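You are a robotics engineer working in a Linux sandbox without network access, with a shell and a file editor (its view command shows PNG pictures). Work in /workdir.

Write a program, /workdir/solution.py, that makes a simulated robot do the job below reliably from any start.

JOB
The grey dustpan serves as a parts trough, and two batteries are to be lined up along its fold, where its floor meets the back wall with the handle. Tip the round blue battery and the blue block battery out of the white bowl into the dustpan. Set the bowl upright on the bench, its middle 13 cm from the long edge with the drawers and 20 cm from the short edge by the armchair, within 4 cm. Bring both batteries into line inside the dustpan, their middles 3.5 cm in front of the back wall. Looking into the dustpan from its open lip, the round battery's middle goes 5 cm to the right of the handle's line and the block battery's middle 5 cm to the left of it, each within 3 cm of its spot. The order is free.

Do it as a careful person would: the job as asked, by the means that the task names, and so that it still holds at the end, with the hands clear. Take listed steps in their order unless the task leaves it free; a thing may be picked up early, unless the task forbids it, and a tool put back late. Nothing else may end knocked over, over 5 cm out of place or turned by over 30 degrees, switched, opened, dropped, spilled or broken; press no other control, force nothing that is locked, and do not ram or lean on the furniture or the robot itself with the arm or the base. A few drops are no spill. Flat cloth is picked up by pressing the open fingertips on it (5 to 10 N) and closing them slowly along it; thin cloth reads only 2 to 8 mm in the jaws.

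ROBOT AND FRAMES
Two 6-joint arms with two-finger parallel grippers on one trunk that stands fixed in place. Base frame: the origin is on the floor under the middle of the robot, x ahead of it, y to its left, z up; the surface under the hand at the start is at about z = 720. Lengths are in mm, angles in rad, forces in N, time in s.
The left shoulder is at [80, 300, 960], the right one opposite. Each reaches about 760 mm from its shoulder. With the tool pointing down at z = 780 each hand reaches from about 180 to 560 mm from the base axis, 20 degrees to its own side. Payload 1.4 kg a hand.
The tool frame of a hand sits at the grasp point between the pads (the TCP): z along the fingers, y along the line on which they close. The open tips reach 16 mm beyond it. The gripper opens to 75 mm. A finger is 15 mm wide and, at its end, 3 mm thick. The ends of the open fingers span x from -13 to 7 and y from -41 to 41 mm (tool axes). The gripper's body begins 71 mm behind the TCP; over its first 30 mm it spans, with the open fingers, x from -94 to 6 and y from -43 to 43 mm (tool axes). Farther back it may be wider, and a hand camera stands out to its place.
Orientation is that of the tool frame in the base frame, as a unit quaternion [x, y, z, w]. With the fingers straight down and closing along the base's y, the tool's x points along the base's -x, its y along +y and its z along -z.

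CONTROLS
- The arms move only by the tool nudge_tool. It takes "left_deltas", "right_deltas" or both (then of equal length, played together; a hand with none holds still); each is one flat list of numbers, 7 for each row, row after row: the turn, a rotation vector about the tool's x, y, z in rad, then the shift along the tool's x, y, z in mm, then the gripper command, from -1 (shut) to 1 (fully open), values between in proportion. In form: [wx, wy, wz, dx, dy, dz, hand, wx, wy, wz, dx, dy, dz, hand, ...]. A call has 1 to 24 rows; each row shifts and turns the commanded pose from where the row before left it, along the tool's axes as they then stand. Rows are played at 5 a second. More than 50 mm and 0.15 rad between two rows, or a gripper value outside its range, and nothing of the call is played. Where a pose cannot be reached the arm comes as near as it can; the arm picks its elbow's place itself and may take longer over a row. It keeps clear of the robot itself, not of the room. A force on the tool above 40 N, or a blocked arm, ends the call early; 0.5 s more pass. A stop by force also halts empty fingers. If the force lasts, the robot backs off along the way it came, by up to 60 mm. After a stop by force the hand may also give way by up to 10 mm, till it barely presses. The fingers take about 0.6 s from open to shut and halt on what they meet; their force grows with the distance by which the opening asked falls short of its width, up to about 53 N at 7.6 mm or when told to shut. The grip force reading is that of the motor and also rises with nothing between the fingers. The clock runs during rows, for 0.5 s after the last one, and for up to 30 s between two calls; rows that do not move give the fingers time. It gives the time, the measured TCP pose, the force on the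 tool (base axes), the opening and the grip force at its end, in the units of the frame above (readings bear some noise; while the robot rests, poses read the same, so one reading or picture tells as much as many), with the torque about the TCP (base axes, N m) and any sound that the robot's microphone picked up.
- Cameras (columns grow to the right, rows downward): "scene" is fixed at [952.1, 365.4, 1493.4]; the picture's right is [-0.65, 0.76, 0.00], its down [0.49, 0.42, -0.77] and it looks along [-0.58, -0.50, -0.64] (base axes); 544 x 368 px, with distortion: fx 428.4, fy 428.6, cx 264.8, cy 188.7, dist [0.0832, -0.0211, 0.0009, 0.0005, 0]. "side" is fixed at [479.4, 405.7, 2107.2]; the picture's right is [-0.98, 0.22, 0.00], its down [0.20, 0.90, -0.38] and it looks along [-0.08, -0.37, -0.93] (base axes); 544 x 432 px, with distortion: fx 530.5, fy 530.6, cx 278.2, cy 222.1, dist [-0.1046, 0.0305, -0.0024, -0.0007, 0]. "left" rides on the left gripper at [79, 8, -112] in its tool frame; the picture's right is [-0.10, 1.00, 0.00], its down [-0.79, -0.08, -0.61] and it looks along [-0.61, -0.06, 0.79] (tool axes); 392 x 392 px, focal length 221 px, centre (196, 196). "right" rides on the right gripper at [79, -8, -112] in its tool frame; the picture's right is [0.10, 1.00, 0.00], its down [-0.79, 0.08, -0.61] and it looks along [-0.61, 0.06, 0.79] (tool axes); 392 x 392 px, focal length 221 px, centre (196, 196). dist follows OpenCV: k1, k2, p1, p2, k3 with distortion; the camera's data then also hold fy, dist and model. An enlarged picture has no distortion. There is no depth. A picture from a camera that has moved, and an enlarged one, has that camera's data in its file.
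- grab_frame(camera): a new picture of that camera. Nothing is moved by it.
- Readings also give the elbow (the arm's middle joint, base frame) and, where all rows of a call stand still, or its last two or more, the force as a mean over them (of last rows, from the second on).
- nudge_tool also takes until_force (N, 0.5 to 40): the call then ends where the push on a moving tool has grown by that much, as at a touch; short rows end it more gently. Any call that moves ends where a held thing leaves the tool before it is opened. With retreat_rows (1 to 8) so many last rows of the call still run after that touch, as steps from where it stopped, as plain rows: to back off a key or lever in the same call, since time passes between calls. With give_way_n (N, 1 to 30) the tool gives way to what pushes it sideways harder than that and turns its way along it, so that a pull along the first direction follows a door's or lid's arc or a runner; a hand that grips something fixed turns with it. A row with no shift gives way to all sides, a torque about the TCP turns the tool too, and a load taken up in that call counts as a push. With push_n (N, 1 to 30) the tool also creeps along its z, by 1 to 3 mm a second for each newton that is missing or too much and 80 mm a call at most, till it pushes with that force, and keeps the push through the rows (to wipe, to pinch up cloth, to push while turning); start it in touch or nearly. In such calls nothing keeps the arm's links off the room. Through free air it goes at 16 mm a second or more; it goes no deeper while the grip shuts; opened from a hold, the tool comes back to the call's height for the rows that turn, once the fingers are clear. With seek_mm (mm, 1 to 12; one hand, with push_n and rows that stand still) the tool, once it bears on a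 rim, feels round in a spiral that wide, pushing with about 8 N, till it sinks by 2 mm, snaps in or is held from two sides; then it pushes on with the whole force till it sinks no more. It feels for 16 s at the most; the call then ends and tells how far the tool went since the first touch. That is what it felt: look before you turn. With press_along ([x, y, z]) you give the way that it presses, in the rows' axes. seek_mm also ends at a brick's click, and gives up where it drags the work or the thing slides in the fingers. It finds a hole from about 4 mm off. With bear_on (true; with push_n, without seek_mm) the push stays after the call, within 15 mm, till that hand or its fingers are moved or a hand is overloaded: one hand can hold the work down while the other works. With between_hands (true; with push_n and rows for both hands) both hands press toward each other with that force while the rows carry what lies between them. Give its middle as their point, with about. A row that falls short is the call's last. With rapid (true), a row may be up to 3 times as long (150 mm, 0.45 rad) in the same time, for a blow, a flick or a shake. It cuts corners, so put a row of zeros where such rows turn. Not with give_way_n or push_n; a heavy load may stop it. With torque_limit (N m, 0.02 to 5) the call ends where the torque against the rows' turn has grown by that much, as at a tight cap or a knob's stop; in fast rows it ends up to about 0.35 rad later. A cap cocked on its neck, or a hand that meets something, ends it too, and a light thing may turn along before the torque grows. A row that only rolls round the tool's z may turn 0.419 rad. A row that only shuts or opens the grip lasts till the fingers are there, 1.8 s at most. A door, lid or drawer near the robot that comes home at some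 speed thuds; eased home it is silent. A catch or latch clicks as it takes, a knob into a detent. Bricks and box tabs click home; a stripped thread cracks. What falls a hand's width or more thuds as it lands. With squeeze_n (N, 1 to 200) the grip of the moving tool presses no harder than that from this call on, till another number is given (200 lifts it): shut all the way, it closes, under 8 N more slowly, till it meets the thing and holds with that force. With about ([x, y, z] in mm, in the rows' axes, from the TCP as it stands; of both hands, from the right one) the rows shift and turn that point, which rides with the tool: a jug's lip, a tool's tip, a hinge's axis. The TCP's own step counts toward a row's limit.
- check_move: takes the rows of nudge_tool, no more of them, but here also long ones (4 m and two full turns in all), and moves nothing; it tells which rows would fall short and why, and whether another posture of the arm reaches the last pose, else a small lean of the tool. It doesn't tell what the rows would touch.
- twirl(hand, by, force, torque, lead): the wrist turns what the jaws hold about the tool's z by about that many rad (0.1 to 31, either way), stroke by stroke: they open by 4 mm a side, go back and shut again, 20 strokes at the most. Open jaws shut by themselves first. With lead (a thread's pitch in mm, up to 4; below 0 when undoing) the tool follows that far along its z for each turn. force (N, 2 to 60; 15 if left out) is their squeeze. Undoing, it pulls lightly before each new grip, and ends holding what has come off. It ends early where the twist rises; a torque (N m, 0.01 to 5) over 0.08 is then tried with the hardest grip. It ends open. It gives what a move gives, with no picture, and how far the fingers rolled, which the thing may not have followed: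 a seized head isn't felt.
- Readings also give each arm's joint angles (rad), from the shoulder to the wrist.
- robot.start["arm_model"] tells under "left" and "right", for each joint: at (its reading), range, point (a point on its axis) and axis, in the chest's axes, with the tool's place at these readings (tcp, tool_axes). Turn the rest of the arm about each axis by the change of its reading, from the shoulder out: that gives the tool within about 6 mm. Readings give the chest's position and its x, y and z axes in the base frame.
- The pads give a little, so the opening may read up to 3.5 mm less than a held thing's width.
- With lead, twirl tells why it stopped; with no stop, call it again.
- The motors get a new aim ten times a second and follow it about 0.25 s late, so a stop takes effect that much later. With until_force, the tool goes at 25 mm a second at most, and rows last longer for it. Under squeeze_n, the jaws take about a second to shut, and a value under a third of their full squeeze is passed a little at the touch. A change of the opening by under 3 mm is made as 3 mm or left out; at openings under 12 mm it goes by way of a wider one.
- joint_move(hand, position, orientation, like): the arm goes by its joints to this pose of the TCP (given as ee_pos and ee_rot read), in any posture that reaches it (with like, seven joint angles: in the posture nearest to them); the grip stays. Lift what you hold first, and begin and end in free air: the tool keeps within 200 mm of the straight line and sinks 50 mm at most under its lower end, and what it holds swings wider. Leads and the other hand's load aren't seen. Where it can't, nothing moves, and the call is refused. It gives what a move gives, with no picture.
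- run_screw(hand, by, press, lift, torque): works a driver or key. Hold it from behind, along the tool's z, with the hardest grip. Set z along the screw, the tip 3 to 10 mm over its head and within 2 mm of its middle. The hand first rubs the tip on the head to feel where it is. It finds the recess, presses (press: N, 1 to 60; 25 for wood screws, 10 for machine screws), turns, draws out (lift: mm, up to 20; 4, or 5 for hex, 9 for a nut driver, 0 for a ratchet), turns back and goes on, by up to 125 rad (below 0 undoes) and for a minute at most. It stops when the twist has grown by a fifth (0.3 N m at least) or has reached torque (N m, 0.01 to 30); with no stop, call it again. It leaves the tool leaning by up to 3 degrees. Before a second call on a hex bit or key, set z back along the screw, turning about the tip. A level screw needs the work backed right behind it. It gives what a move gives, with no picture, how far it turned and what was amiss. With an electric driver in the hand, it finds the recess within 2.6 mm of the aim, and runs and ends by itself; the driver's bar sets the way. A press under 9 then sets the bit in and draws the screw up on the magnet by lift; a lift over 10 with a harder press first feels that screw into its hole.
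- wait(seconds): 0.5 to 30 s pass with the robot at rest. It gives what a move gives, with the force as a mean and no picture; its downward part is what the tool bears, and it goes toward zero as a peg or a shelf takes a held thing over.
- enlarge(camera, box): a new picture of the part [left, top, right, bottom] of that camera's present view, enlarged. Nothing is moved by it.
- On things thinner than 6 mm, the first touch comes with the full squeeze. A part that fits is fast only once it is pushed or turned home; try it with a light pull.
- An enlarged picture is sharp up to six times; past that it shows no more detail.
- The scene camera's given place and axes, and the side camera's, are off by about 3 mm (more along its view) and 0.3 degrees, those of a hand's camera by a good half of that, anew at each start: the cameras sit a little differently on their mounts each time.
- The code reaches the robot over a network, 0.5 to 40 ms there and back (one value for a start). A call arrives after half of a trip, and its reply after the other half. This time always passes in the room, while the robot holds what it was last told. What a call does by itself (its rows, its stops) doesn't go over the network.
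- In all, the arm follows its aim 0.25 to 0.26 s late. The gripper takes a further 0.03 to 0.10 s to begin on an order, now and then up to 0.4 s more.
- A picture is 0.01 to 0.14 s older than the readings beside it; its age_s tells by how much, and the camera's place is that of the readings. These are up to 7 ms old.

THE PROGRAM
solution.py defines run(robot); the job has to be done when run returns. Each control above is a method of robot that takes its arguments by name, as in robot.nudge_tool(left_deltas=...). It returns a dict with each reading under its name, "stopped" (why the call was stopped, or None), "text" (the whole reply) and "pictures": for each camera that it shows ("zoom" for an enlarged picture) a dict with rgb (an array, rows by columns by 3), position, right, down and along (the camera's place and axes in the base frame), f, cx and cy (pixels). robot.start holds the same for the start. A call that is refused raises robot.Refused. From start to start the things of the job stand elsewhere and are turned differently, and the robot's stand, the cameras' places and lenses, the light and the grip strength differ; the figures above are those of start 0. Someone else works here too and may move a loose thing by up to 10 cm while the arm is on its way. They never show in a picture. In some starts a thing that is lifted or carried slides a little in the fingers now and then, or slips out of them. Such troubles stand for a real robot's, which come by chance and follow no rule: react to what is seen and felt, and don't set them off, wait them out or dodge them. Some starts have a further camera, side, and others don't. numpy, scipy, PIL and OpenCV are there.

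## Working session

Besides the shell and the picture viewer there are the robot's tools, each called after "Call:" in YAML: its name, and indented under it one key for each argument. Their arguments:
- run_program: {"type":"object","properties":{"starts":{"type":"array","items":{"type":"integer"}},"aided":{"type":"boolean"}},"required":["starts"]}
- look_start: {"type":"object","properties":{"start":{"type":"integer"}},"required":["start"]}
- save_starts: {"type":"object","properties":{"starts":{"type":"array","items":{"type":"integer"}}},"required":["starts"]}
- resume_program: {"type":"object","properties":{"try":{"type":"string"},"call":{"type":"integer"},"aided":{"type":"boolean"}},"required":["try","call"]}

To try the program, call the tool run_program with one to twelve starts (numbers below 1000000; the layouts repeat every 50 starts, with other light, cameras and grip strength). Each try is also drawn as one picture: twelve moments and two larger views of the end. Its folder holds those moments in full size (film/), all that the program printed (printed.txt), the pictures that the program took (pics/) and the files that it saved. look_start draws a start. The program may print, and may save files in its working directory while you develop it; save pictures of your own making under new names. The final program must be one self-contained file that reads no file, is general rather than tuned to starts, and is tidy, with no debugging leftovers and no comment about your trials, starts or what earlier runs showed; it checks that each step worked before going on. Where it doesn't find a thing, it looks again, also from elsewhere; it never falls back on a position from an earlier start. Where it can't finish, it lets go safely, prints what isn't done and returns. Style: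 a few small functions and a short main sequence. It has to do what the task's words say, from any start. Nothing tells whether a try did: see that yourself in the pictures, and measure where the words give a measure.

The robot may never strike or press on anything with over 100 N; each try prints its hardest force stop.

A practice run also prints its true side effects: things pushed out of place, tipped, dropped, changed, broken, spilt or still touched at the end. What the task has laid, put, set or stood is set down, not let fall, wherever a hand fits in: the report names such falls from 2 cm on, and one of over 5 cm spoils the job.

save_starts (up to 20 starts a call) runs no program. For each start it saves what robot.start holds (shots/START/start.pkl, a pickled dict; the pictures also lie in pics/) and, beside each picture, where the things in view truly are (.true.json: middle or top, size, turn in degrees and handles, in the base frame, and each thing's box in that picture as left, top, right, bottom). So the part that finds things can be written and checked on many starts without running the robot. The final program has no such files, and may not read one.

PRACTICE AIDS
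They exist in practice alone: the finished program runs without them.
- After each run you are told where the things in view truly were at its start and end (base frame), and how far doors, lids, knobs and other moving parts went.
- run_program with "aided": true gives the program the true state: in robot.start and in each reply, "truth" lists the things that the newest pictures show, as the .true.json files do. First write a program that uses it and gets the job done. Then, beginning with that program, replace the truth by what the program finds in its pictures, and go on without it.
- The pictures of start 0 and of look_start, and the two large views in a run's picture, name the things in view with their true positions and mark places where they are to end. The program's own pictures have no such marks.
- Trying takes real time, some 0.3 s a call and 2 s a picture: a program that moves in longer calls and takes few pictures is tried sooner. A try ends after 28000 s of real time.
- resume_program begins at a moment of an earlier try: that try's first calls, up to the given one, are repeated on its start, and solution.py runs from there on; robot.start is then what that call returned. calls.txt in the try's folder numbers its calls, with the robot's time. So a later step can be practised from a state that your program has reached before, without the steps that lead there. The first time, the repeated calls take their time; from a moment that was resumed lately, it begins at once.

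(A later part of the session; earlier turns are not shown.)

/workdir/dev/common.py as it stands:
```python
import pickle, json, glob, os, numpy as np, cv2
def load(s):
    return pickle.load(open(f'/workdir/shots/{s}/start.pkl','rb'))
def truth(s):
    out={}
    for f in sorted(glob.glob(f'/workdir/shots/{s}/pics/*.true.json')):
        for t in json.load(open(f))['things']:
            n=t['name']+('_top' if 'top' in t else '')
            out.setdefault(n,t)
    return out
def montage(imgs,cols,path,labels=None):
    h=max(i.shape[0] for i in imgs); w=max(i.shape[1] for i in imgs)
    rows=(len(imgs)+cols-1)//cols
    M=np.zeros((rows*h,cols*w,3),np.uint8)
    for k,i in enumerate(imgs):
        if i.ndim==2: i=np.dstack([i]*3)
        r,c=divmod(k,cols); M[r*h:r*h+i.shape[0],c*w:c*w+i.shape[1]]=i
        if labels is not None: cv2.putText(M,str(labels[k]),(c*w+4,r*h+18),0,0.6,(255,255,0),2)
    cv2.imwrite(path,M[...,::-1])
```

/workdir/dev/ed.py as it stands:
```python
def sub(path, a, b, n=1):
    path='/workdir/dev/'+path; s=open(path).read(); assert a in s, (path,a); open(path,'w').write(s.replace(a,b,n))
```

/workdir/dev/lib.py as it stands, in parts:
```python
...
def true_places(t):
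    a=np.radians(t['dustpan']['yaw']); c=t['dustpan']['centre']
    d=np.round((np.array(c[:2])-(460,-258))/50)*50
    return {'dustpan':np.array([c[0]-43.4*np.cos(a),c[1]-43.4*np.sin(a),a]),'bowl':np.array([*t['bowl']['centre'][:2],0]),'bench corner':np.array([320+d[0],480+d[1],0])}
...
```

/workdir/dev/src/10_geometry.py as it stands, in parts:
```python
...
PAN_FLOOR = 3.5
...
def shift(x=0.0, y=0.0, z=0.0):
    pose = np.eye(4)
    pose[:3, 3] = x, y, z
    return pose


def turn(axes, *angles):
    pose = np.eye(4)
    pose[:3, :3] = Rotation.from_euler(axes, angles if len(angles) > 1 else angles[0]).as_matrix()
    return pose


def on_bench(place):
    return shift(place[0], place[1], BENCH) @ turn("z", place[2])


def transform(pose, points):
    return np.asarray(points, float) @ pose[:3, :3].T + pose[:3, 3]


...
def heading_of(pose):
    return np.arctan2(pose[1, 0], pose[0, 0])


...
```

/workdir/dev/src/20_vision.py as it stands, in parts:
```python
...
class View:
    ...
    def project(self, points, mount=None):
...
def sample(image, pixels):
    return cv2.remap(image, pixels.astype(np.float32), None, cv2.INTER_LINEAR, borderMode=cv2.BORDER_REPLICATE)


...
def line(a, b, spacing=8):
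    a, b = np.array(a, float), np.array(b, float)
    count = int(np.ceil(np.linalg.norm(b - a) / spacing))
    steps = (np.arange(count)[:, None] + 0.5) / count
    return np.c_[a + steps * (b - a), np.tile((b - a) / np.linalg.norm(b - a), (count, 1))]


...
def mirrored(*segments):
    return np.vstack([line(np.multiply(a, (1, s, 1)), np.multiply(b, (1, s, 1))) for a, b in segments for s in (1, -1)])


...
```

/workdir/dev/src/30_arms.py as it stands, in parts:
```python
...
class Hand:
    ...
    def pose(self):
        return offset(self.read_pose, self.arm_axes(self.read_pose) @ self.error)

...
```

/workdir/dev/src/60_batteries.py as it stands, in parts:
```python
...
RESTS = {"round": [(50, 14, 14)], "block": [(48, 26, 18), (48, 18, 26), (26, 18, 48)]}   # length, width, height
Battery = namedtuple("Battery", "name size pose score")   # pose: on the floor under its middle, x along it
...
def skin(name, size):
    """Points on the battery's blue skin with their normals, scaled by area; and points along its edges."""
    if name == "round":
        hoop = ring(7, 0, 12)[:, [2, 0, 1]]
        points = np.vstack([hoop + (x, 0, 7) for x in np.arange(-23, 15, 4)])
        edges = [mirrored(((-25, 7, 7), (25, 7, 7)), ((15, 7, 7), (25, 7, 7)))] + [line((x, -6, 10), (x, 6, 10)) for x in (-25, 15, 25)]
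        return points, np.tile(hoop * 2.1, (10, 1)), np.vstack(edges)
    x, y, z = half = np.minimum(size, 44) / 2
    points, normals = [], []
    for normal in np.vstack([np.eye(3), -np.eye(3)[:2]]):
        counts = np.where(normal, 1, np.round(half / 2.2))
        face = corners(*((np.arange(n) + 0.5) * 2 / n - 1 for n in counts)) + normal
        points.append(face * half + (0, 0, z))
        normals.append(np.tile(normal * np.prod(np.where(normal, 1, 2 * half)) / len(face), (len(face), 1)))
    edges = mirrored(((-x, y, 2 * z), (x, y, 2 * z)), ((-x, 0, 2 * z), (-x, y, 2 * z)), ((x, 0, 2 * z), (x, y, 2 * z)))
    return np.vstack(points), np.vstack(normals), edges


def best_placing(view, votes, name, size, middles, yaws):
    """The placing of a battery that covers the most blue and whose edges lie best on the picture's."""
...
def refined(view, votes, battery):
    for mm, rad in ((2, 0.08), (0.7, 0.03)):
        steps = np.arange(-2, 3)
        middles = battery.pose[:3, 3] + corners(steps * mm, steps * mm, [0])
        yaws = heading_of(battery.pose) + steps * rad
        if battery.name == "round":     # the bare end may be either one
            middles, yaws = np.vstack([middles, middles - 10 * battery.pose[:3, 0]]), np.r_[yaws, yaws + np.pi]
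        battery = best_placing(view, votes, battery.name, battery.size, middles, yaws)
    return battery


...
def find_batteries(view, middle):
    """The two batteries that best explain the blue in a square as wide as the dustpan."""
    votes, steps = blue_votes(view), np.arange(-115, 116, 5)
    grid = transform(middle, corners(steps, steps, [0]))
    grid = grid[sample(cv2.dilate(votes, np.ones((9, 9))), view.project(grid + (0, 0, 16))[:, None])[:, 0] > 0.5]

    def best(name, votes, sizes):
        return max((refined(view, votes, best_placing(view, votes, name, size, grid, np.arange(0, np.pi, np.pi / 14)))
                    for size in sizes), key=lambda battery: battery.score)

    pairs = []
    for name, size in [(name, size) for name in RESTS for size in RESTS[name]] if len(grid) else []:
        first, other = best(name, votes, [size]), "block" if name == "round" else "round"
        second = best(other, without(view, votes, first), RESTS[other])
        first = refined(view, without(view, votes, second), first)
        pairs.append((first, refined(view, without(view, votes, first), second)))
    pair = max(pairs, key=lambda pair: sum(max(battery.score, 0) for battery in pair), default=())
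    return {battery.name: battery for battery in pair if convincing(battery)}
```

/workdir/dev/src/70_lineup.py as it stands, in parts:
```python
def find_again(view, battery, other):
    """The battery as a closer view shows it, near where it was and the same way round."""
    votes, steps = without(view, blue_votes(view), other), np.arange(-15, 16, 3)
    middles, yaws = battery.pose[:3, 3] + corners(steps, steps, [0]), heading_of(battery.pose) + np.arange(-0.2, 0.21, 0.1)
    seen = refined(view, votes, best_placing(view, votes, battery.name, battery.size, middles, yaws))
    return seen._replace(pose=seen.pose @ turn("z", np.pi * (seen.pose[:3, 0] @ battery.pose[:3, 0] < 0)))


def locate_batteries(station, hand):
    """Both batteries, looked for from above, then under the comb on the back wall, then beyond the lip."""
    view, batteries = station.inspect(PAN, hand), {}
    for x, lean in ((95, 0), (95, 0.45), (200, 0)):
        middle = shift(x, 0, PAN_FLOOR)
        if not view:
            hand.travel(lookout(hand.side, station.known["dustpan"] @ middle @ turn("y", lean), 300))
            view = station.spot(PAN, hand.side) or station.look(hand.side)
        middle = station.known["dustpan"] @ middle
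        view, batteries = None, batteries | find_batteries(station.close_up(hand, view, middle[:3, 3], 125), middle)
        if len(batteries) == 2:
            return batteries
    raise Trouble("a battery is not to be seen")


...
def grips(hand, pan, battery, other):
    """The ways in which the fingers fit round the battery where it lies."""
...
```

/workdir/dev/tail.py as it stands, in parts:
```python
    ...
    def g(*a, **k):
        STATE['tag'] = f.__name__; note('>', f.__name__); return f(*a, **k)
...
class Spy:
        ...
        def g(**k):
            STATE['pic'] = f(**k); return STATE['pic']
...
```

```bash
cd /workdir/dev; python3 - <<'E'
from ed import sub
sub('src/60_batteries.py','''        edges = [mirrored(((-25, 7, 7), (25, 7, 7)), ((15, 7, 7), (25, 7, 7)))] + [line((x, -6, 10), (x, 6, 10)) for x in (-25, 15, 25)]
        return points, np.tile(hoop * 2.1, (10, 1)), np.vstack(edges)
''','''        edges = mirrored(((-25, 7, 7), (15, 7, 7)), ((-25, 0, 10), (-25, 6, 10)), ((15, 0, 10), (15, 6, 10)))
        return points, np.tile(hoop * 2.1, (10, 1)), edges
''')
sub('src/60_batteries.py','''        yaws = heading_of(battery.pose) + steps * rad
        if battery.name == "round":     # the bare end may be either one
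            middles, yaws = np.vstack([middles, middles - 10 * battery.pose[:3, 0]]), np.r_[yaws, yaws + np.pi]
        battery = best_placing(view, votes, battery.name, battery.size, middles, yaws)
    return battery
''','''        battery = best_placing(view, votes, battery.name, battery.size, middles, heading_of(battery.pose) + steps * rad)
    return battery


def right_way_round(view, battery):
    """The round battery's bare end lies on that side of the blue where the picture is shaded like a cylinder."""
    cap = np.array([[(x, 7 * np.sin(a), 7 + 7 * np.cos(a)) for a in np.linspace(-1.2, 1.2, 9)] for x in np.arange(17.5, 24, 1.5)])

    def shading(pose):
        return np.abs(np.diff(np.median(sample(view.lab[..., 0], view.project(transform(pose, cap))), axis=0))).sum()

    flipped = battery.pose @ shift(-10) @ turn("z", np.pi)
    return battery._replace(pose=max(battery.pose, flipped, key=shading)) if battery.name == "round" else battery
''')
sub('src/60_batteries.py','{battery.name: battery for battery in pair','{battery.name: right_way_round(view, battery) for battery in pair')
sub('src/70_lineup.py','''    seen = refined(view, votes, best_placing(view, votes, battery.name, battery.size, middles, yaws))
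    return seen._replace(pose=seen.pose @ turn("z", np.pi * (seen.pose[:3, 0] @ battery.pose[:3, 0] < 0)))
''','''    return refined(view, votes, best_placing(view, votes, battery.name, battery.size, middles, yaws))
''')
sub('src/70_lineup.py','''        if len(batteries) == 2:
''','''        if len(batteries) == 2 and (lean or x > 95 or all(depth(station.known["dustpan"], b.pose) > 20 for b in batteries.values())):
''')
E
cat > t24.py <<'E'
from lib import *
import types
print([j['range'] for j in load(0)['arm_model']['right']['joints']] if 'joints' in load(0)['arm_model']['right'] else load(0)['arm_model']['right'].keys())
hand=types.SimpleNamespace(side='right'); seen=set()
LEANS=(0,.3,.42,.55,-.3)
for s in range(40):
    P=true_places(truth(s))['dustpan']; key=tuple(P.round())
    if key in seen: continue
    seen.add(key); pan=on_bench(P); o=[]
    for v in (-60,-30,0,30,60):
        for a in (85,95):
            b=Battery('round',RESTS['round'][0],pan@shift(8,v,PAN_FLOOR)@turn('z',np.radians(a)),1); ot=Battery('block',RESTS['block'][0],pan@shift(150,0,PAN_FLOOR),1)
            r=max(g.room for g in grips(hand,pan,b,ot)); o.append('%4.1f'%r if r>-5 else '   .')
    print('%2d'%s,P.round(),*o)
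E
python3 t24.py
```

```text
dict_keys(['at', 'range', 'point', 'axis', 'slides', 'tcp', 'tool_axes'])
 0 [ 460. -301.    2.]  0.7  0.7  3.1  3.2  3.2  3.2  3.2  3.1  0.7  0.7
 1 [ 410. -351.    2.]  0.7  0.7  3.1  3.2  3.2  3.2  3.2  3.1  0.7  0.7
 5 [ 510. -301.    2.] -3.3  0.1  0.7  3.2  3.2  3.2  3.2  3.1  0.7  0.7
 7 [ 429. -245.    2.]  0.7  0.7  3.1  3.2  3.2  3.2  3.2  3.1  0.7  0.7
 8 [ 410. -251.    2.]  0.7  0.7  3.1  3.2  3.2  3.2  3.2  3.1  0.7  0.7
 9 [ 479. -239.   -2.]  0.7  0.7  3.1  3.2  3.2  3.2  3.2  3.1  0.7  0.7
11 [ 460. -351.    2.]  0.7  0.7  3.1  3.2  3.2  3.2  3.2  3.1  0.7  0.7
16 [ 510. -251.    2.] -4.2 -3.2 -2.5  0.7  0.7  3.2  2.9  3.1  0.7  0.7
17 [ 460. -251.    2.]  0.7  0.7  2.2  3.2  3.2  3.2  3.2  3.1  0.7  0.7
27 [ 410. -301.    2.]  0.7  0.7  3.1  3.2  3.2  3.2  3.2  3.1  0.7  0.7
32 [430. -90.  -2.]    .  0.7  2.3  3.2  2.6  3.2  2.8  3.1 -0.0  0.7
33 [ 425. -116.   -2.]  0.4  0.7  3.1  3.2  3.2  3.2  3.2  3.1  0.7  0.7
34 [ 374. -314.    2.]  0.7  0.7  3.1  3.2  3.2  3.2  3.2  3.1  0.7  0.7
37 [ 431. -167.   -2.]  0.7  0.7  3.1  3.2  3.2  3.2  3.2  3.1  0.7  0.7
```

```bash
cd /workdir/dev; ls; wc -l src/*; cat src/10_geometry.py src/20_vision.py
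```

```text
a.png
b.png
build.sh
common.py
ed.py
edge.py
errs.pkl
exp.py
geo.py
kin.py
lib.py
m_hand0.png
m_scene0.png
m_scene1.png
m_side0.png
mk.sh
o1.txt
o2.txt
only_lineup.py
probe_head.py
probe_lib.py
rep.py
score.py
show.py
src
t1.py
t10.py
t11.py
t12.py
t13.py
t14.py
t15.py
t16.py
t17.py
t18.py
t19.py
t2.py
t20.py
t21.py
t22.py
t23.py
t24.py
t3.py
t4.py
t5.py
t6.pkl
t6.py
t7.py
t8.py
t9.py
tail.py
v1.py
v2.py
v3.py
   89 src/10_geometry.py
  217 src/20_vision.py
  178 src/30_arms.py
   82 src/40_station.py
  164 src/50_bowl.py
  102 src/60_batteries.py
  172 src/70_lineup.py
   83 src/90_main.py
 1087 total
"""Tip two batteries from a bowl into a dustpan, put the bowl away and line the batteries up.

Lengths are in mm and angles in rad. Poses are 4 x 4 matrices in the base frame; a "place" is
(x, y, yaw) on the bench. The dustpan's frame lies on the bench, at the foot of the back wall on
the handle's line: x runs to the open lip, y to the right of someone who looks in from the lip.
"""
from collections import namedtuple
from contextlib import suppress
from functools import lru_cache
from itertools import permutations, product

import cv2
import numpy as np
from scipy.ndimage import binary_fill_holes
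from scipy.spatial.transform import Rotation

BENCH = 720.0
PAN_FLOOR = 3.5
BOWL_SPOT = (130, -200)                                   # from the bench's corner
BATTERY_SPOTS = {"round": (35, 50), "block": (35, -50)}   # in the dustpan's frame
BOWL_PROFILE = np.array([(35, 0), (38, 3), (64, 15), (74, 28), (86, 61)])   # radius, height
ON_BENCH_DOUBT = (30, 30, 0.1, 0.001, 0.001, 0.1)         # shifts and turns that a fit may make
DOWN = np.diag([-1.0, 1.0, -1.0, 1.0])                    # fingers down, camera toward the robot


class Trouble(Exception):
    """A step did not work; it may be tried again."""


# ---------------------------------------------------------------- geometry

def shift(x=0.0, y=0.0, z=0.0):
    pose = np.eye(4)
    pose[:3, 3] = x, y, z
    return pose


def turn(axes, *angles):
    pose = np.eye(4)
    pose[:3, :3] = Rotation.from_euler(axes, angles if len(angles) > 1 else angles[0]).as_matrix()
    return pose


def on_bench(place):
    return shift(place[0], place[1], BENCH) @ turn("z", place[2])


def transform(pose, points):
    return np.asarray(points, float) @ pose[:3, :3].T + pose[:3, 3]


def offset(pose, change):
    """The pose shifted by change[:3] and turned on the spot by change[3:], along the base's axes."""
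    result = shift(*(pose[:3, 3] + change[:3]))
    result[:3, :3] = Rotation.from_rotvec(change[3:]).as_matrix() @ pose[:3, :3]
    return result


def difference(a, b):
    """The change for which offset(a, change) is b."""
    return np.r_[b[:3, 3] - a[:3, 3], Rotation.from_matrix(b[:3, :3] @ a[:3, :3].T).as_rotvec()]


def separation(a, b):
    """How much two poses differ, a hundredth of a radian counting as a millimetre."""
    return np.linalg.norm(difference(a, b) * (1, 1, 1, 100, 100, 100))


def between(a, b, mm, rad):
    """Evenly spaced poses after a up to b, no farther apart than given."""
    change = difference(a, b)
    count = int(max(np.linalg.norm(change[:3]) / mm, np.linalg.norm(change[3:]) / rad)) + 1
    return [offset(a, change * (i + 1) / count) for i in range(count)]


def through(stops):
    return stops[:1] + [pose for a, b in zip(stops, stops[1:]) for pose in between(a, b, 25, 0.12)]


def corners(xs, ys, zs):
    return np.array(list(product(xs, ys, zs)), float)


def heading_of(pose):
    return np.arctan2(pose[1, 0], pose[0, 0])


def apart(a, b):
    return np.linalg.norm((a - b)[:2, 3])

# ---------------------------------------------------------------- pictures

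class View:
    """A picture with its camera, which is rigidly tied to a mount whose pose is a little uncertain."""

    def __init__(self, picture, mount=None, doubt=(4, 0.005)):
        self.picture = picture
        self.eye = shift(*picture["position"])
        self.eye[:3, :3] = Rotation.from_matrix(np.c_[picture["right"], picture["down"], picture["along"]]).as_matrix()
        self.mount = self.eye if mount is None else mount
        self.on_mount = np.linalg.inv(self.mount) @ self.eye
        self.doubt = np.repeat(doubt, 3)
        self.lab = cv2.cvtColor(picture["rgb"].astype(np.float32) / 255, cv2.COLOR_RGB2Lab)
        self.lab[..., 0] = cv2.GaussianBlur(self.lab[..., 0], (0, 0), 0.7)
        self.lab[..., 1:] = cv2.GaussianBlur(self.lab[..., 1:], (0, 0), 1.2)
        dx, dy = (cv2.Sobel(self.lab, cv2.CV_32F, *order, scale=1 / 8) for order in ((1, 0), (0, 1)))
        grain = np.dstack([(dy * dy - dx * dx).sum(2), (-2 * dx * dy).sum(2)]) / ((dx * dx + dy * dy).sum(2) + 4)[..., None]
        self.grain = cv2.GaussianBlur(grain, (0, 0), 2.5)   # the direction of edges, as a doubled angle
        red, _, blue = cv2.split(cv2.GaussianBlur(picture["rgb"].astype(np.float32), (0, 0), 0.8))
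        self.brightness = blue + red + 12
        self.blueness = (blue - red) / self.brightness
        self.free = np.pad(np.ones(np.array(self.lab.shape[:2]) - 6, np.uint8), 3)

    def set_mount(self, mount):
        self.mount, self.eye = mount, mount @ self.on_mount

    def project(self, points, mount=None):
        eye = self.eye if mount is None else mount @ self.on_mount
        local = (np.asarray(points) - eye[:3, 3]) @ eye[:3, :3]
        depth = np.maximum(local[..., 2], 5)
        x, y = local[..., 0] / depth, local[..., 1] / depth
        if "dist" in self.picture:
            k1, k2, p1, p2, k3 = self.picture["dist"]
            r2 = np.minimum(x * x + y * y, 1.2)
            radial = 1 + r2 * (k1 + r2 * (k2 + r2 * k3))
            x, y = (x * radial + 2 * p1 * x * y + p2 * (r2 + 2 * x * x),
                    y * radial + 2 * p2 * x * y + p1 * (r2 + 2 * y * y))
        f = self.picture["f"]
        return np.stack([f * x + self.picture["cx"], self.picture.get("fy", f) * y + self.picture["cy"]], -1) - 0.5

    def hide(self, points):
        """Leave out the part of the picture that the convex body with these corners covers."""
        points = points[(points - self.eye[:3, 3]) @ self.eye[:3, 2] > 15]
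        if len(points):
            cv2.fillConvexPoly(self.free, cv2.convexHull(self.project(points).round().astype(np.int32)), 0)

    def shows(self, pixels):
        height, width = self.free.shape
        return self.free[np.clip(pixels[..., 1], 0, height - 1).astype(int),
                         np.clip(pixels[..., 0], 0, width - 1).astype(int)] > 0


def sample(image, pixels):
    return cv2.remap(image, pixels.astype(np.float32), None, cv2.INTER_LINEAR, borderMode=cv2.BORDER_REPLICATE)


# ---------------------------------------------------------------- dustpan, bowl and bench

# edges: rows of a point and a direction; spots: rows of a point and its expected tone;
# tone: weights of L, a and b; area: the values of x, y and yaw to search;
# focus: the point to aim a hand's camera at, and from how far.
Shape = namedtuple("Shape", "name edges spots tone area focus")


def line(a, b, spacing=8):
    a, b = np.array(a, float), np.array(b, float)
    count = int(np.ceil(np.linalg.norm(b - a) / spacing))
    steps = (np.arange(count)[:, None] + 0.5) / count
    return np.c_[a + steps * (b - a), np.tile((b - a) / np.linalg.norm(b - a), (count, 1))]


def ring(radius, z, count):
    angles = np.arange(count) * 2 * np.pi / count
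    cos, sin, zero = np.cos(angles), np.sin(angles), np.zeros(count)
    return np.c_[radius * cos, radius * sin, zero + z, -sin, cos, zero]


def toned(*groups):
    return np.vstack([np.c_[np.array(points)[:, :3], np.full(len(points), tone)] for tone, points in groups])


def mirrored(*segments):
    return np.vstack([line(np.multiply(a, (1, s, 1)), np.multiply(b, (1, s, 1))) for a, b in segments for s in (1, -1)])


PAN_WALLS = mirrored(((-2, 14, 47.5), (-2, 121.5, 47.5)), ((-2, 121.5, 47.5), (50, 121.5, 47.5)),
                     ((50, 121.5, 47.5), (203, 121.5, 4)))
PAN = Shape(
    "dustpan",
    np.vstack([PAN_WALLS, mirrored(((214, 0, 1), (214, 120, 1)), ((168, 0, 5.5), (168, 110, 5.5)),
                                   ((-12, 11.5, 46), (-116, 11.5, 53)))]),
    toned((0.0, list(product((180, 203), range(-105, 106, 35), [3]))),
          (0.55, list(product((60, 120, 153), range(-90, 91, 45), [3]))),
          (0.5, list(product(range(-115, -10, 25), [0], [55]))),
          (1.0, list(product((228, 245), range(-105, 106, 35), [0]))),
          (0.9, list(product((-40, -95), (-85, -35, 35, 85), [45]))),
          (0.9, list(product((150, 195), (-140, 140), [12])))),
    (1, 0, 0), (np.arange(250, 680, 12), np.arange(-520, 120, 12), np.arange(-np.pi, np.pi, np.pi / 30)),
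    (68, 0, 0, 310))
BOWL = Shape(
    "bowl", ring(85.7, 60.5, 90),
    toned((1.0, ring(78, 61, 24)), (1.0, ring(62, 61, 12)), (0.0, ring(96, 61, 24)), (0.0, ring(110, 61, 12))),
    (1, 0, -2.5), (np.arange(250, 680, 6), np.arange(-520, 520, 6), [0.0]), (0, 0, 61, 310))
CORNER = Shape(
    "bench corner", np.vstack([line((0, -10, 0), (0, -800, 0), 12), line((10, 0, 0), (400, 0, 0))]),
    toned((1.0, list(product((5, 14), range(-750, -10, 30), [0])) + list(product(range(20, 300, 20), (-5, -14), [0]))),
          (0.0, list(product((-5, -14), range(-750, -10, 30), [0])) + list(product(range(20, 300, 20), (5, 14), [0])))),
    (1, 0, 0), (np.arange(200, 460, 6), np.arange(320, 660, 6), np.arange(-0.2, 0.21, 0.02)),
    (95, -165, 0, 420))


def likeness(view, shape, points):
    """For each set of the shape's spots: how well the picture's tones agree with it, times the share seen."""
    pixels = view.project(points)
    seen = view.shows(pixels)
    count = seen.sum(1, keepdims=True) + 1e-6
    found, wanted = sample(view.lab @ np.float32(shape.tone), pixels), shape.spots[:, 3]
    found = (found - (found * seen).sum(1, keepdims=True) / count) * seen
    wanted = (wanted - (wanted * seen).sum(1, keepdims=True) / count) * seen
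    spread = ((found ** 2).sum(1) + 25 * count[:, 0]) * ((wanted ** 2).sum(1) + 0.5)
    return (found * wanted).sum(1) / np.sqrt(spread) * np.sqrt(seen.mean(1))


def alignment(view, points, directions):
    """For each set of the shape's edge points: how well the picture's edges run along them."""
    pixels = view.project(points)
    along = view.project(points + directions) - pixels
    angle, grain, seen = 2 * np.arctan2(along[..., 1], along[..., 0]), sample(view.grain, pixels), view.shows(pixels)
    agreement = (grain[..., 0] * np.cos(angle) + grain[..., 1] * np.sin(angle)) * seen
    return agreement.mean(1) / np.sqrt(seen.mean(1) + 0.05)


def search(view, shape, area):
    """The pose in the area at which the view looks most like the shape."""
    xs, ys, yaws = area
    grid, edges, scores = np.array(list(product(xs, ys, [BENCH]))), shape.edges[::3], []
    for turned in (turn("z", yaw) for yaw in yaws):
        scores.append(likeness(view, shape, grid[:, None] + transform(turned, shape.spots[:, :3])) + 2 * alignment(
            view, grid[:, None] + transform(turned, edges[:, :3]), transform(turned, edges[:, 3:])))
    i, j = np.unravel_index(np.argmax(scores), np.shape(scores))
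    return on_bench((*grid[j, :2], yaws[i]))


def nearest_edges(view, points, directions, mount, reach):
    """Pixel, normal and weight of the strongest edge within reach of each projected point."""
    pixels = view.project(points, mount)
    along = view.project(points + directions, mount) - pixels
    along /= np.linalg.norm(along, axis=1, keepdims=True) + 1e-9
    normal = along[:, ::-1] * (-1, 1)
    steps = np.arange(-reach - 1.5, reach + 1.6, 0.5)
    across = pixels[:, None] + steps[:, None] * normal[:, None]
    profile = sum(sample(view.lab, across + s * along[:, None]) for s in (-1.5, 0, 1.5)) * (1 / 3, 2 / 3, 2 / 3)
    contrast = np.linalg.norm(profile[:, 4:] - profile[:, :-4], axis=2) * view.shows(across[:, 2:-2])
    before, here, after, steps = contrast[:, :-2], contrast[:, 1:-1], contrast[:, 2:], steps[3:-3]
    merit = np.sqrt(here) * np.exp(-0.5 * (steps / reach) ** 2) * (here >= before) * (here > after)
    best = np.arange(len(points)), merit.argmax(1)
    fine = 0.25 * np.clip((before - after)[best] / np.minimum((before + after - 2 * here)[best], -1e-6), -1, 1)
    weight = np.minimum(here[best] / 6, 1) * (merit[best] > 0) * view.shows(pixels)
    return pixels + (steps[best[1]] + fine)[:, None] * normal, normal, weight


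Fit = namedtuple("Fit", "pose mount matched likeness spread")   # spread: the doubt left in x and y


def fit(view, shape, start, doubt=ON_BENCH_DOUBT):
    """Move the shape and the view's mount, within their doubts, until its edges meet those in the picture."""
    doubts, state = np.r_[doubt, view.doubt], np.zeros(12)

    def unpack(x):
        return offset(start, (x * doubts)[:6]), offset(view.mount, (x * doubts)[6:])

    def misses(x):
        pose, mount = unpack(x)
        return ((view.project(transform(pose, shape.edges[:, :3]), mount) - pixels) * normals).sum(1)

    for reach in (12, 10, 8, 6, 4, 3, 2, 2):
        pose, mount = unpack(state)
        pixels, normals, weights = nearest_edges(
            view, transform(pose, shape.edges[:, :3]), shape.edges[:, 3:] @ pose[:3, :3].T, mount, reach)
        for _ in range(4):
            miss = misses(state)
            slopes = np.array([(misses(state + 1e-4 * e) - miss) * 1e4 for e in np.eye(12)])
            trusted = slopes * 0.2 * weights / (miss ** 2 + (0.25 * reach) ** 2)
            certainty = trusted @ slopes.T + np.eye(12)
            state -= np.linalg.solve(certainty, trusted @ miss + state)
    pose, mount = unpack(state)
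    seen = view.shows(view.project(transform(pose, shape.edges[:, :3]), mount))
    matched = seen & (np.abs(misses(state)) < 1.5) & (weights > 0.4)
    spots = transform(view.mount @ np.linalg.inv(mount) @ pose, shape.spots[:, :3])
    return Fit(pose, mount, matched.sum() / (seen.sum() + 5), likeness(view, shape, spots[None])[0],
               (np.sqrt(np.diag(np.linalg.inv(certainty))) * doubts)[:2].max())


def guesses(view, shape, last):
    """Poses to fit from: where the shape last was, then around the best match there or anywhere."""
    xs, ys, yaws = shape.area
    if last is not None:
        yield last
        xs, ys = last[:2, 3:] + np.arange(-128, 129, 8)
        yaws = heading_of(last) + np.arange(-0.5, 0.55, 0.1) if len(yaws) > 1 else yaws
    start = search(view, shape, (xs, ys, yaws))
    for x, y in product((0, -18, 18), repeat=2):
        yield shift(x, y) @ start


def find(view, shape, last=None):
    """The best fit of the shape, or None if the view does not show it."""
    best = None
    for guess in guesses(view, shape, last):
        found = fit(view, shape, guess)
        alike = found.likeness > (0.1 if found.matched > 0.85 else 0.25)
        if found.matched > (best.matched if best else 0.7) and alike and found.spread < 20:
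            best = found
            if best.matched > 0.85:
                break
    return best
```

```bash
cd /workdir/dev; cat src/30_arms.py src/40_station.py src/50_bowl.py
```

```text
# ---------------------------------------------------------------- arms

SHOULDERS = {"left": np.array([60, 300, 960]), "right": np.array([60, -300, 960])}
TRAVEL_HEIGHT = BENCH + 140
HOVER = shift(z=-60)                                      # the hand before and after a grip, in the tool's frame
LAG_LIMITS = (-20, -20, -16, -0.15, -0.15, -0.15), (20, 20, 30, 0.15, 0.15, 0.15)   # more than this is a push
WRIST = np.array([-44, 0, -166.4])                        # in the tool's frame
FINGER = np.array([(16, -6, 3), (0, -15, 7), (-29, -40, 15), (-71, -94, 27)])   # z, least x, thickness
HAND_PARTS = [corners((-98, 8), (-75, 75), (-68, -118)), corners((-85, 40), (-45, 45), (-118, -270))]


def reach_margin(side, poses):
    """The least room that a joint has left with the tool at each pose; below zero it is out of reach."""
    axes = poses[..., :3, :3]
    x, y, z = np.moveaxis(poses[..., :3, 3] + axes @ WRIST - SHOULDERS[side], -1, 0)
    cos, sin = (x / np.hypot(x, y))[..., None], (y / np.hypot(x, y))[..., None]
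    ahead, aside = cos * axes[..., 0, :] + sin * axes[..., 1, :], cos * axes[..., 1, :] - sin * axes[..., 0, :]
    pitch = np.arctan2(ahead[..., 2], axes[..., 2, 2]) % (2 * np.pi)
    out, up = np.hypot(x, y) - 20 - 74 * np.sin(pitch), z - 74 * np.cos(pitch)
    span = np.hypot(out, up)
    bend = 2 * np.arccos(np.minimum(span / 516, 1))
    forearm = np.arctan2(out, up) + 0.51 * bend + 0.24
    return np.min([(516 - span) / 100, 2.8 - bend, 1.536 - abs(pitch - forearm),
                   1.536 - abs(np.arcsin(aside[..., 2])), 2.06 - abs(np.arctan2(aside[..., 0], aside[..., 1]))], axis=0)


def leaned(side, pose, pivot):
    """The pose, leaned toward the shoulder about the pivot by as little as brings it well within reach."""
    away = np.cross(pivot - SHOULDERS[side], (0, 0, 1))
    options = np.array([shift(*pivot) @ offset(np.eye(4), np.r_[0, 0, 0, angle * away / np.linalg.norm(away)])
                        @ shift(*-pivot) @ pose for angle in np.arange(0, 0.9, 0.1)])
    return options[np.minimum(reach_margin(side, options), 0.25).argmax()]


def finger_points(opening, side):
    """Points on the outline of one finger (side is 1 or -1), in the tool's frame."""
    return np.array([(x, side * (opening / 2 + y), z) for z in np.r_[16:-50:-4, -60, -71]
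                     for x in np.linspace(np.interp(-z, -FINGER[:, 0], FINGER[:, 1]), 7, 7)
                     for y in (0, np.interp(-z, -FINGER[:, 0], FINGER[:, 2]))])


@lru_cache
def hand_points(opening):
    return np.vstack([finger_points(opening, 1), finger_points(opening, -1), *HAND_PARTS])


class Hand:
    """One arm. Its pose is the reading as corrected by its camera; its commands make up for the arm's sag."""

    def __init__(self, station, side):
        self.station, self.side = station, side
        self.error = np.zeros(6)    # of the reading, along the arm's axes
        self.command, self.grip = self.read_pose, 1.0
        self.trail = []     # the poses through which it has carried what it holds

    def read(self, name):
        return self.station.reading[f"{self.side}_{name}"]

    @property
    def read_pose(self):
        pose = shift(*self.read("ee_pos"))
        pose[:3, :3] = Rotation.from_quat(self.read("ee_rot")).as_matrix()
        return pose

    @property
    def pose(self):
        return offset(self.read_pose, self.arm_axes(self.read_pose) @ self.error)

    @property
    def lag(self):
        return difference(self.read_pose, self.command)

    def arm_axes(self, pose):
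        """The axes, for shifts and for turns, that swing round the shoulder with the arm."""
        x, y, _ = transform(pose, WRIST) - SHOULDERS[self.side]
        return np.kron(np.eye(2), turn("z", np.arctan2(y, x))[:3, :3])

    def correct(self, true_pose):
        self.error = self.arm_axes(self.read_pose).T @ difference(self.read_pose, true_pose)

    def bodies(self):
        """Convex bodies that cover the hand and the arm."""
        pad, elbow = corners((-3, 3), (-3, 3), (-3, 3)), np.array(self.read("elbow"))
        fingers = [(finger_points(self.read("width"), side)[:, None] + pad).reshape(-1, 3) for side in (1, -1)]
        links = (SHOULDERS[self.side], elbow), (elbow, transform(self.pose, WRIST + (0, 0, -74)))
        return ([transform(self.pose, part) for part in fingers + HAND_PARTS]
                + [np.vstack([a + 13 * pad, b + 13 * pad]) for a, b in links])

    def play(self, rows):
        for first in range(0, len(rows), 24):
            deltas = {f"{self.side}_deltas": np.ravel(rows[first:first + 24]).tolist()}
            reply = self.station.reading = self.station.robot.nudge_tool(**deltas)
            if reply["stopped"] or "out of reach" in reply["text"]:
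                self.command = self.read_pose
                raise Trouble(reply["stopped"] or f"the {self.side} arm does not reach")

    def glide(self, path, pace=1.0):
        """Follow the poses once, aiming beyond them by as much as the hand now trails its command."""
        lag, rows = np.clip(self.lag, *LAG_LIMITS), []
        for pose in path:
            for aim in between(self.command, offset(pose, lag - self.arm_axes(pose) @ self.error), 30 * pace, 0.12 * pace):
                step = difference(np.eye(4), np.linalg.inv(self.command) @ aim)
                rows.append([*step[3:], *step[:3], self.grip])
                self.command = aim
        self.play(rows + [[0] * 6 + [self.grip]])

    def move(self, *path, pace=1.0, within=8.0):
        """Follow the poses and settle on the last one."""
        self.glide(path, pace)
        for _ in range(3):
            miss = separation(self.pose, path[-1])
            if miss < within:
                return
            if miss > 45 or self.lag[2] < -20:
                raise Trouble(f"the {self.side} hand is held back")
            self.glide(path[-1:], pace / 2)

    def carry(self, path):
        """Lift what is held to the first pose and follow the others slowly, making up for the sag on the way."""
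        self.trail.append(path[0])
        self.move(path[0], pace=0.4, within=5)
        for first in range(1, len(path), 3):
            self.glide(path[first:first + 3], pace=0.6)
            self.trail.extend(path[first:first + 3])

    def touch_down(self, pose, up=np.array([0, 0, 1])):
        """Sink onto the pose in small steps until the hand stops sinking, then take the pressure off."""
        self.move(shift(*22 * up) @ pose, pace=0.5, within=4)
        self.glide([shift(*10 * up) @ pose], pace=0.3)
        heights = [np.inf, self.pose[2, 3]]
        for _ in range(20):
            miss = difference(self.pose, pose)[:3]
            self.glide([shift(*(miss - miss @ up * up) / 2 - 3 * up) @ self.pose])
            heights.append(self.pose[2, 3])
            if heights[-3] - heights[-1] < 2 and self.lag[2] < -7:
                break
        self.glide([shift(*5 * up) @ self.pose])

    def travel(self, goal, within=8.0):
        """Go to the pose above everything on the bench, unwinding the wrist on the way if need be."""
        start, end = (leaned(self.side, pose, pose[:3, 3]) for pose in
                      (shift(z=max(TRAVEL_HEIGHT - pose[2, 3], 0)) @ pose for pose in (self.pose, goal)))
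        middle = (start + end)[:3, 3] / 2
        direct = reach_margin(self.side, np.array(between(start, end, 30, 0.1))).min() > 0.05
        unwound = [] if direct else [leaned(self.side, shift(*middle) @ DOWN, middle)]
        self.move(start, *unwound, end if goal[2, 3] < TRAVEL_HEIGHT else goal, within=20)
        if goal[2, 3] < TRAVEL_HEIGHT:
            self.move(goal, within=within)

    def park(self):
        rest = shift(*SHOULDERS[self.side] + (240, 0, 10)) @ DOWN
        if separation(self.pose, rest) > 35:
            self.travel(rest)

    def set_opening(self, opening):
        self.grip = float(np.clip(opening / 37.5 - 1, -1, 1))
        self.play([[0] * 6 + [self.grip]] * 2)

    def close(self):
        """Shut the fingers and return the width of what they hold."""
        self.set_opening(0)
        self.trail = [self.pose]
        return self.read("width")

    def recover(self):
        """Put back what the hand still holds, let go and rise clear."""
        if self.grip == -1 and self.read("width") > 1.5 and len(self.trail) > 1:
            start, *way = self.trail
            with suppress(Trouble):
                self.carry(way[::-1])
            with suppress(Trouble):
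                self.touch_down(shift(z=start[2, 3] - self.pose[2, 3]) @ self.pose)
        if self.grip == -1:
            self.set_opening(self.read("width") + 25)
        if self.pose[2, 3] < BENCH + 58:
            self.move(self.pose @ HOVER, pace=0.5, within=20)


# ---------------------------------------------------------------- looking

VANTAGES = {"left": ((400, 300), (400, 100), (450, 380)), "right": ((450, -280), (450, -60), (450, -480))}


def lookout(side, target, distance):
    """A pose from which the hand's camera looks down the target's z axis, clear of the fingers."""
    return leaned(side, target @ DOWN @ shift(0.24 * distance - 79, 0, 112 - 0.97 * distance), target[:3, 3])


class Station:
    """The robot, its last reading and the poses at which it last saw things."""

    def __init__(self, robot):
        self.robot, self.reading, self.known, self.tried = robot, robot.start, {}, []
        self.hands = {side: Hand(self, side) for side in SHOULDERS}
        self.fixed_cameras = [camera for camera in robot.start["pictures"] if camera not in self.hands]

    def use(self, side):
        """The hand of that side, once the other one is out of its way."""
        self.hands["left" if side == "right" else "right"].park()
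        return self.hands[side]

    def look(self, camera, box=None):
        reply = self.robot.enlarge(camera=camera, box=box) if box else self.robot.grab_frame(camera=camera)
        picture, hand = reply["pictures"]["zoom" if box else camera], self.hands.get(camera)
        view = View(picture, hand.read_pose, doubt=(7, 0.04)) if hand else View(picture)
        if hand:
            view.set_mount(hand.pose)
        for body in self.hands["left"].bodies() + self.hands["right"].bodies():
            view.hide(body)
        return view

    def close_up(self, hand, view, middle, radius):
        """An enlarged view of all that lies within the radius of the point."""
        pixels, size = view.project(middle + ring(radius, 0, 12)[:, :3]), len(view.free)
        half = min(np.ptp(pixels, axis=0).max(), size) / 2
        centre = np.clip((pixels.min(0) + pixels.max(0)) / 2, half, size - half)
        return self.look(hand.side, np.r_[centre - half, centre + half].astype(int).tolist())

    def spot(self, shape, camera):
        """Look for the shape with one camera and return the view that shows it, or None."""
        view = self.look(camera)
        found = find(view, shape, self.known.get(shape.name))
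        if not found:
            return None
        self.known[shape.name] = shift(*found.pose[:3, 3]) if shape is BOWL else found.pose
        view.set_mount(found.mount)
        view.doubt = view.doubt / 10
        if camera in self.hands:
            self.hands[camera].correct(found.mount)
        return view

    def seek(self, shape, hand):
        """Search the whole bench for the shape, from one place after another."""
        self.known.pop(shape.name, None)
        cameras = [hand.side] if shape is CORNER else self.fixed_cameras + [hand.side]
        for x, y in VANTAGES[hand.side]:
            if any(self.spot(shape, camera) for camera in cameras[:-1]):
                return
            hand.travel(lookout(hand.side, shift(x, y, BENCH), 420))
            if self.spot(shape, hand.side):
                return
        raise Trouble(f"the {shape.name} is nowhere to be seen")

    def inspect(self, shape, hand):
        """Bring the hand's camera over the thing and return the view in which it was found."""
        if hand.grip < 1:
            hand.set_opening(75)
        for attempt in range(4):
            if shape.name not in self.known:
                self.seek(shape, hand)
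            aimed, (x, y, z, distance) = self.known[shape.name], shape.focus
            hand.travel(lookout(hand.side, aimed @ shift(x, y, z), distance + 25 * attempt))
            view = self.spot(shape, hand.side)
            if not view:
                del self.known[shape.name]
            elif apart(aimed, self.known[shape.name]) < 40:
                return view
        raise Trouble(f"the {shape.name} cannot be made out from above")


# ---------------------------------------------------------------- obstacles

def pan_boxes(pan, thickness=4):
    """Boxes that cover the dustpan's walls and handle, each as its frame and two opposite corners."""
    sides = [((start, y, -20), (end, y + thickness, top)) for y in (-119 - thickness, 119)
             for start, end, top in ((-thickness, 90, 49), (90, 130, 37), (130, 170, 26), (170, 205, 15))]
    wall, comb, handle = ((-thickness, -123, -20), (0, 123, 49)), ((0, -123, 42), (11, 123, 49)), ((-130, -12, 38), (4, 12, 64))
    return [(pan, *box) for box in [wall, comb, handle] + sides]


def gaps(points, boxes):
    """How far each point lies outside each box, along each of the box's axes."""
    frames, lows, highs = (np.array(part) for part in zip(*boxes))
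    local = (points - frames[:, None, :3, 3]) @ frames[:, :3, :3]
    return np.maximum(lows[:, None] - local, local - highs[:, None])


def clearance(points, boxes):
    """The least distance from the points to the boxes; below zero a point lies inside one."""
    outside = gaps(points, boxes)
    return (np.linalg.norm(np.maximum(outside, 0), axis=2) + np.minimum(outside.max(2), 0)).min()


def raised(poses, points, boxes, room, beside):
    """The poses of a carried thing, each at the height where it just has room over the bench and the boxes."""
    tops, heights = np.array([[frame[2, 3] + high[2]] for frame, _, high in boxes]), []
    for pose in poses:
        body = transform(pose, points)
        over = np.linalg.norm(np.maximum(gaps(body, boxes)[..., :2], 0), axis=2) < beside
        heights.append(pose[2, 3] + room - (body[:, 2] - np.where(over, tops, BENCH + PAN_FLOOR)).min())
    return np.array([shift(z=max(heights[max(i - 1, 0):i + 2]) - pose[2, 3]) @ pose for i, pose in enumerate(poses)])


# ---------------------------------------------------------------- the bowl

BOWL_POINTS = np.vstack([ring(radius, z, 24)[:, :3] for radius, z in [(15, 0), *BOWL_PROFILE]])
RIM = shift(85, 0, 61) @ turn("y", np.radians(20))        # on the rim, with z up along the wall
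RIM_GRIPS = {way: RIM @ shift(z=-24) @ turn("z", -way * np.pi / 2) @ DOWN @ turn("y", -0.47) for way in (1, -1)}
SPINS = [turn("z", angle) for angle in np.arange(-np.pi, np.pi, np.pi / 12)]
Route = namedtuple("Route", "grip start poses merit")


def backed_off(bowl, grip, distance):
    """The hand's pose when drawn back from its grip along the bowl's wall."""
    return bowl @ RIM @ shift(z=distance) @ np.linalg.inv(RIM) @ grip


def best_route(station, hand, options, heap=17):
    """Of the options, each a grip and the bowl's stops, the one that leaves the arm the most room, or None.

    It passes over a heap of that height on the dustpan's floor.
    """
    pan, routes = station.known["dustpan"], []
    boxes = pan_boxes(pan) + [(pan, (0, -120, 0), (165, 120, heap))]
    armchair = (station.known["bench corner"], (-100, -30, 0), (1000, 500, 1000))
    for grip, stops in options:
        ends = np.array([backed_off(stop, grip, d) for stop in (stops[0], stops[-1]) for d in (0, 70) if stop[2, 2] > 0.99])
        if reach_margin(hand.side, np.vstack([ends, stops @ grip])).min() < 0.1:
            continue
        if clearance(np.vstack([transform(end, hand_points(40)) for end in ends]), boxes + [armchair]) < 8:
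            continue
        poses = raised(through(stops), BOWL_POINTS, boxes, room=16, beside=16)
        margins = np.minimum(reach_margin(hand.side, np.vstack([ends, poses @ grip])), 0.35)
        if margins.min() > 0.1:
            routes.append(Route(grip, stops[0], poses, margins.min() + margins.mean() - ends[:, 0, 3].mean() / 3000))
    return max(routes, key=lambda route: route.merit, default=None)


def tipped(pan, tilt, spin, skew):
    """The bowl tipped toward the back wall, its lowest rim over the middle of the dustpan."""
    tilted = turn("y", -np.radians(tilt))
    return pan @ shift(100) @ turn("z", skew) @ shift(-transform(tilted, (-86, 0, 61))[0]) @ tilted @ turn("z", spin)


def pouring_route(station, hand):
    bowl, pan = station.known["bowl"], station.known["dustpan"]
    for skews in ((0,), (-0.35, 0.35)):
        route = best_route(station, hand, [
            (grip, [bowl @ spin, tipped(pan, 25, way * late, skew), *(tipped(pan, t, -0.17 * way, skew) for t in (60, 100))])
            for (way, grip), spin, late, skew in product(RIM_GRIPS.items(), SPINS, (-0.17, 0.3, 0.8), skews)], PAN_FLOOR)
        if route:
            return route
    return None


def carrying_route(station, hand, place):
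    return best_route(station, hand, [(grip, [station.known["bowl"] @ spin, place @ spin @ turn("z", extra)])
                                      for grip, spin, extra in product(RIM_GRIPS.values(), SPINS, (0, -0.5, 0.5))])


def grip_bowl(station, hand, route):
    """Take the bowl by its rim where the route begins."""
    if not route:
        raise Trouble(f"the {hand.side} arm cannot carry the bowl there")
    hand.set_opening(40)
    hand.travel(backed_off(route.start, route.grip, 70), within=6)
    view = station.spot(BOWL, hand.side)
    if not view:
        hand.move(shift(z=50) @ hand.pose)
        view = station.spot(BOWL, hand.side)
    if not view or apart(route.start, station.known["bowl"]) > 25:
        raise Trouble("the bowl is no longer where it was")
    bowl = shift(*(station.known["bowl"] - route.start)[:3, 3]) @ route.start
    hand.move(backed_off(bowl, route.grip, 45), within=5)
    hand.move(bowl @ route.grip, pace=0.5, within=5)
    if not 1.5 < hand.close() < 12:
        raise Trouble("the fingers missed the rim")


def set_bowl_down(station, hand, route):
    if not route:
        raise Trouble("there is no place for the bowl")
    hand.carry(route.poses @ route.grip)
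    place = shift(z=BENCH - route.poses[-1][2, 3]) @ route.poses[-1]
    hand.touch_down(place @ route.grip)
    station.known["bowl"] = shift(*place[:3, 3])
    hand.set_opening(40)
    hand.move(backed_off(hand.pose @ np.linalg.inv(route.grip), route.grip, 65), pace=0.6, within=20)


def handover_place(station):
    """A free place in line with the bowl's spot, as near the right arm as the dustpan allows."""
    boxes = pan_boxes(station.known["dustpan"]) + [(station.known["dustpan"], (0, -123, 0), (215, 123, 6))]
    x = transform(station.known["bench corner"], (*BOWL_SPOT, 0))[0]
    return next(on_bench((x, y, 0)) for y in range(20, 1000, 10) if clearance(np.array([[x, y, BENCH]]), boxes) > 105)


def move_bowl(station, hand, place):
    before = station.known["bowl"]
    station.inspect(BOWL, hand)
    if apart(before, station.known["bowl"]) < 30:     # so small a change lies in the camera and holds for the place too
        place = shift(*(station.known["bowl"] - before)[:3, 3]) @ place
    route = carrying_route(station, hand, place)
    grip_bowl(station, hand, route)
    set_bowl_down(station, hand, route)


def watch_pan(station, hand, grip):
    """Make sure, through the fixed cameras, that the dustpan has not been moved while the bowl is on its way."""
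    pan = station.known["dustpan"]
    for camera in station.fixed_cameras:
        view = station.look(camera)
        view.hide(transform(hand.pose @ np.linalg.inv(grip), 1.1 * BOWL_POINTS))
        found = find(view, PAN, pan)
        if found and max(apart(pan @ shift(x), found.pose @ shift(x)) for x in (0, 150)) < 30:
            return
        if found:
            station.known["dustpan"] = found.pose
    if station.known["dustpan"] is not pan:
        raise Trouble("the dustpan has been moved")


def pour(station, hand, route):
    """Tip the bowl out over the dustpan and set it down within reach of the left arm."""
    pan, last = station.known["dustpan"], route.poses[-1]
    grip_bowl(station, hand, route)
    for leg in np.split(route.poses @ route.grip, [1, np.argmax(route.poses[:, 2, 2] < 0.9)]):
        watch_pan(station, hand, route.grip)
        hand.carry(leg)
    station.reading = station.robot.wait(seconds=1)
    options = [(route.grip, [last, shift(*45 * pan[:3, 0]) @ last, handover_place(station) @ spin]) for spin in SPINS]
    set_bowl_down(station, hand, best_route(station, hand, options))
```

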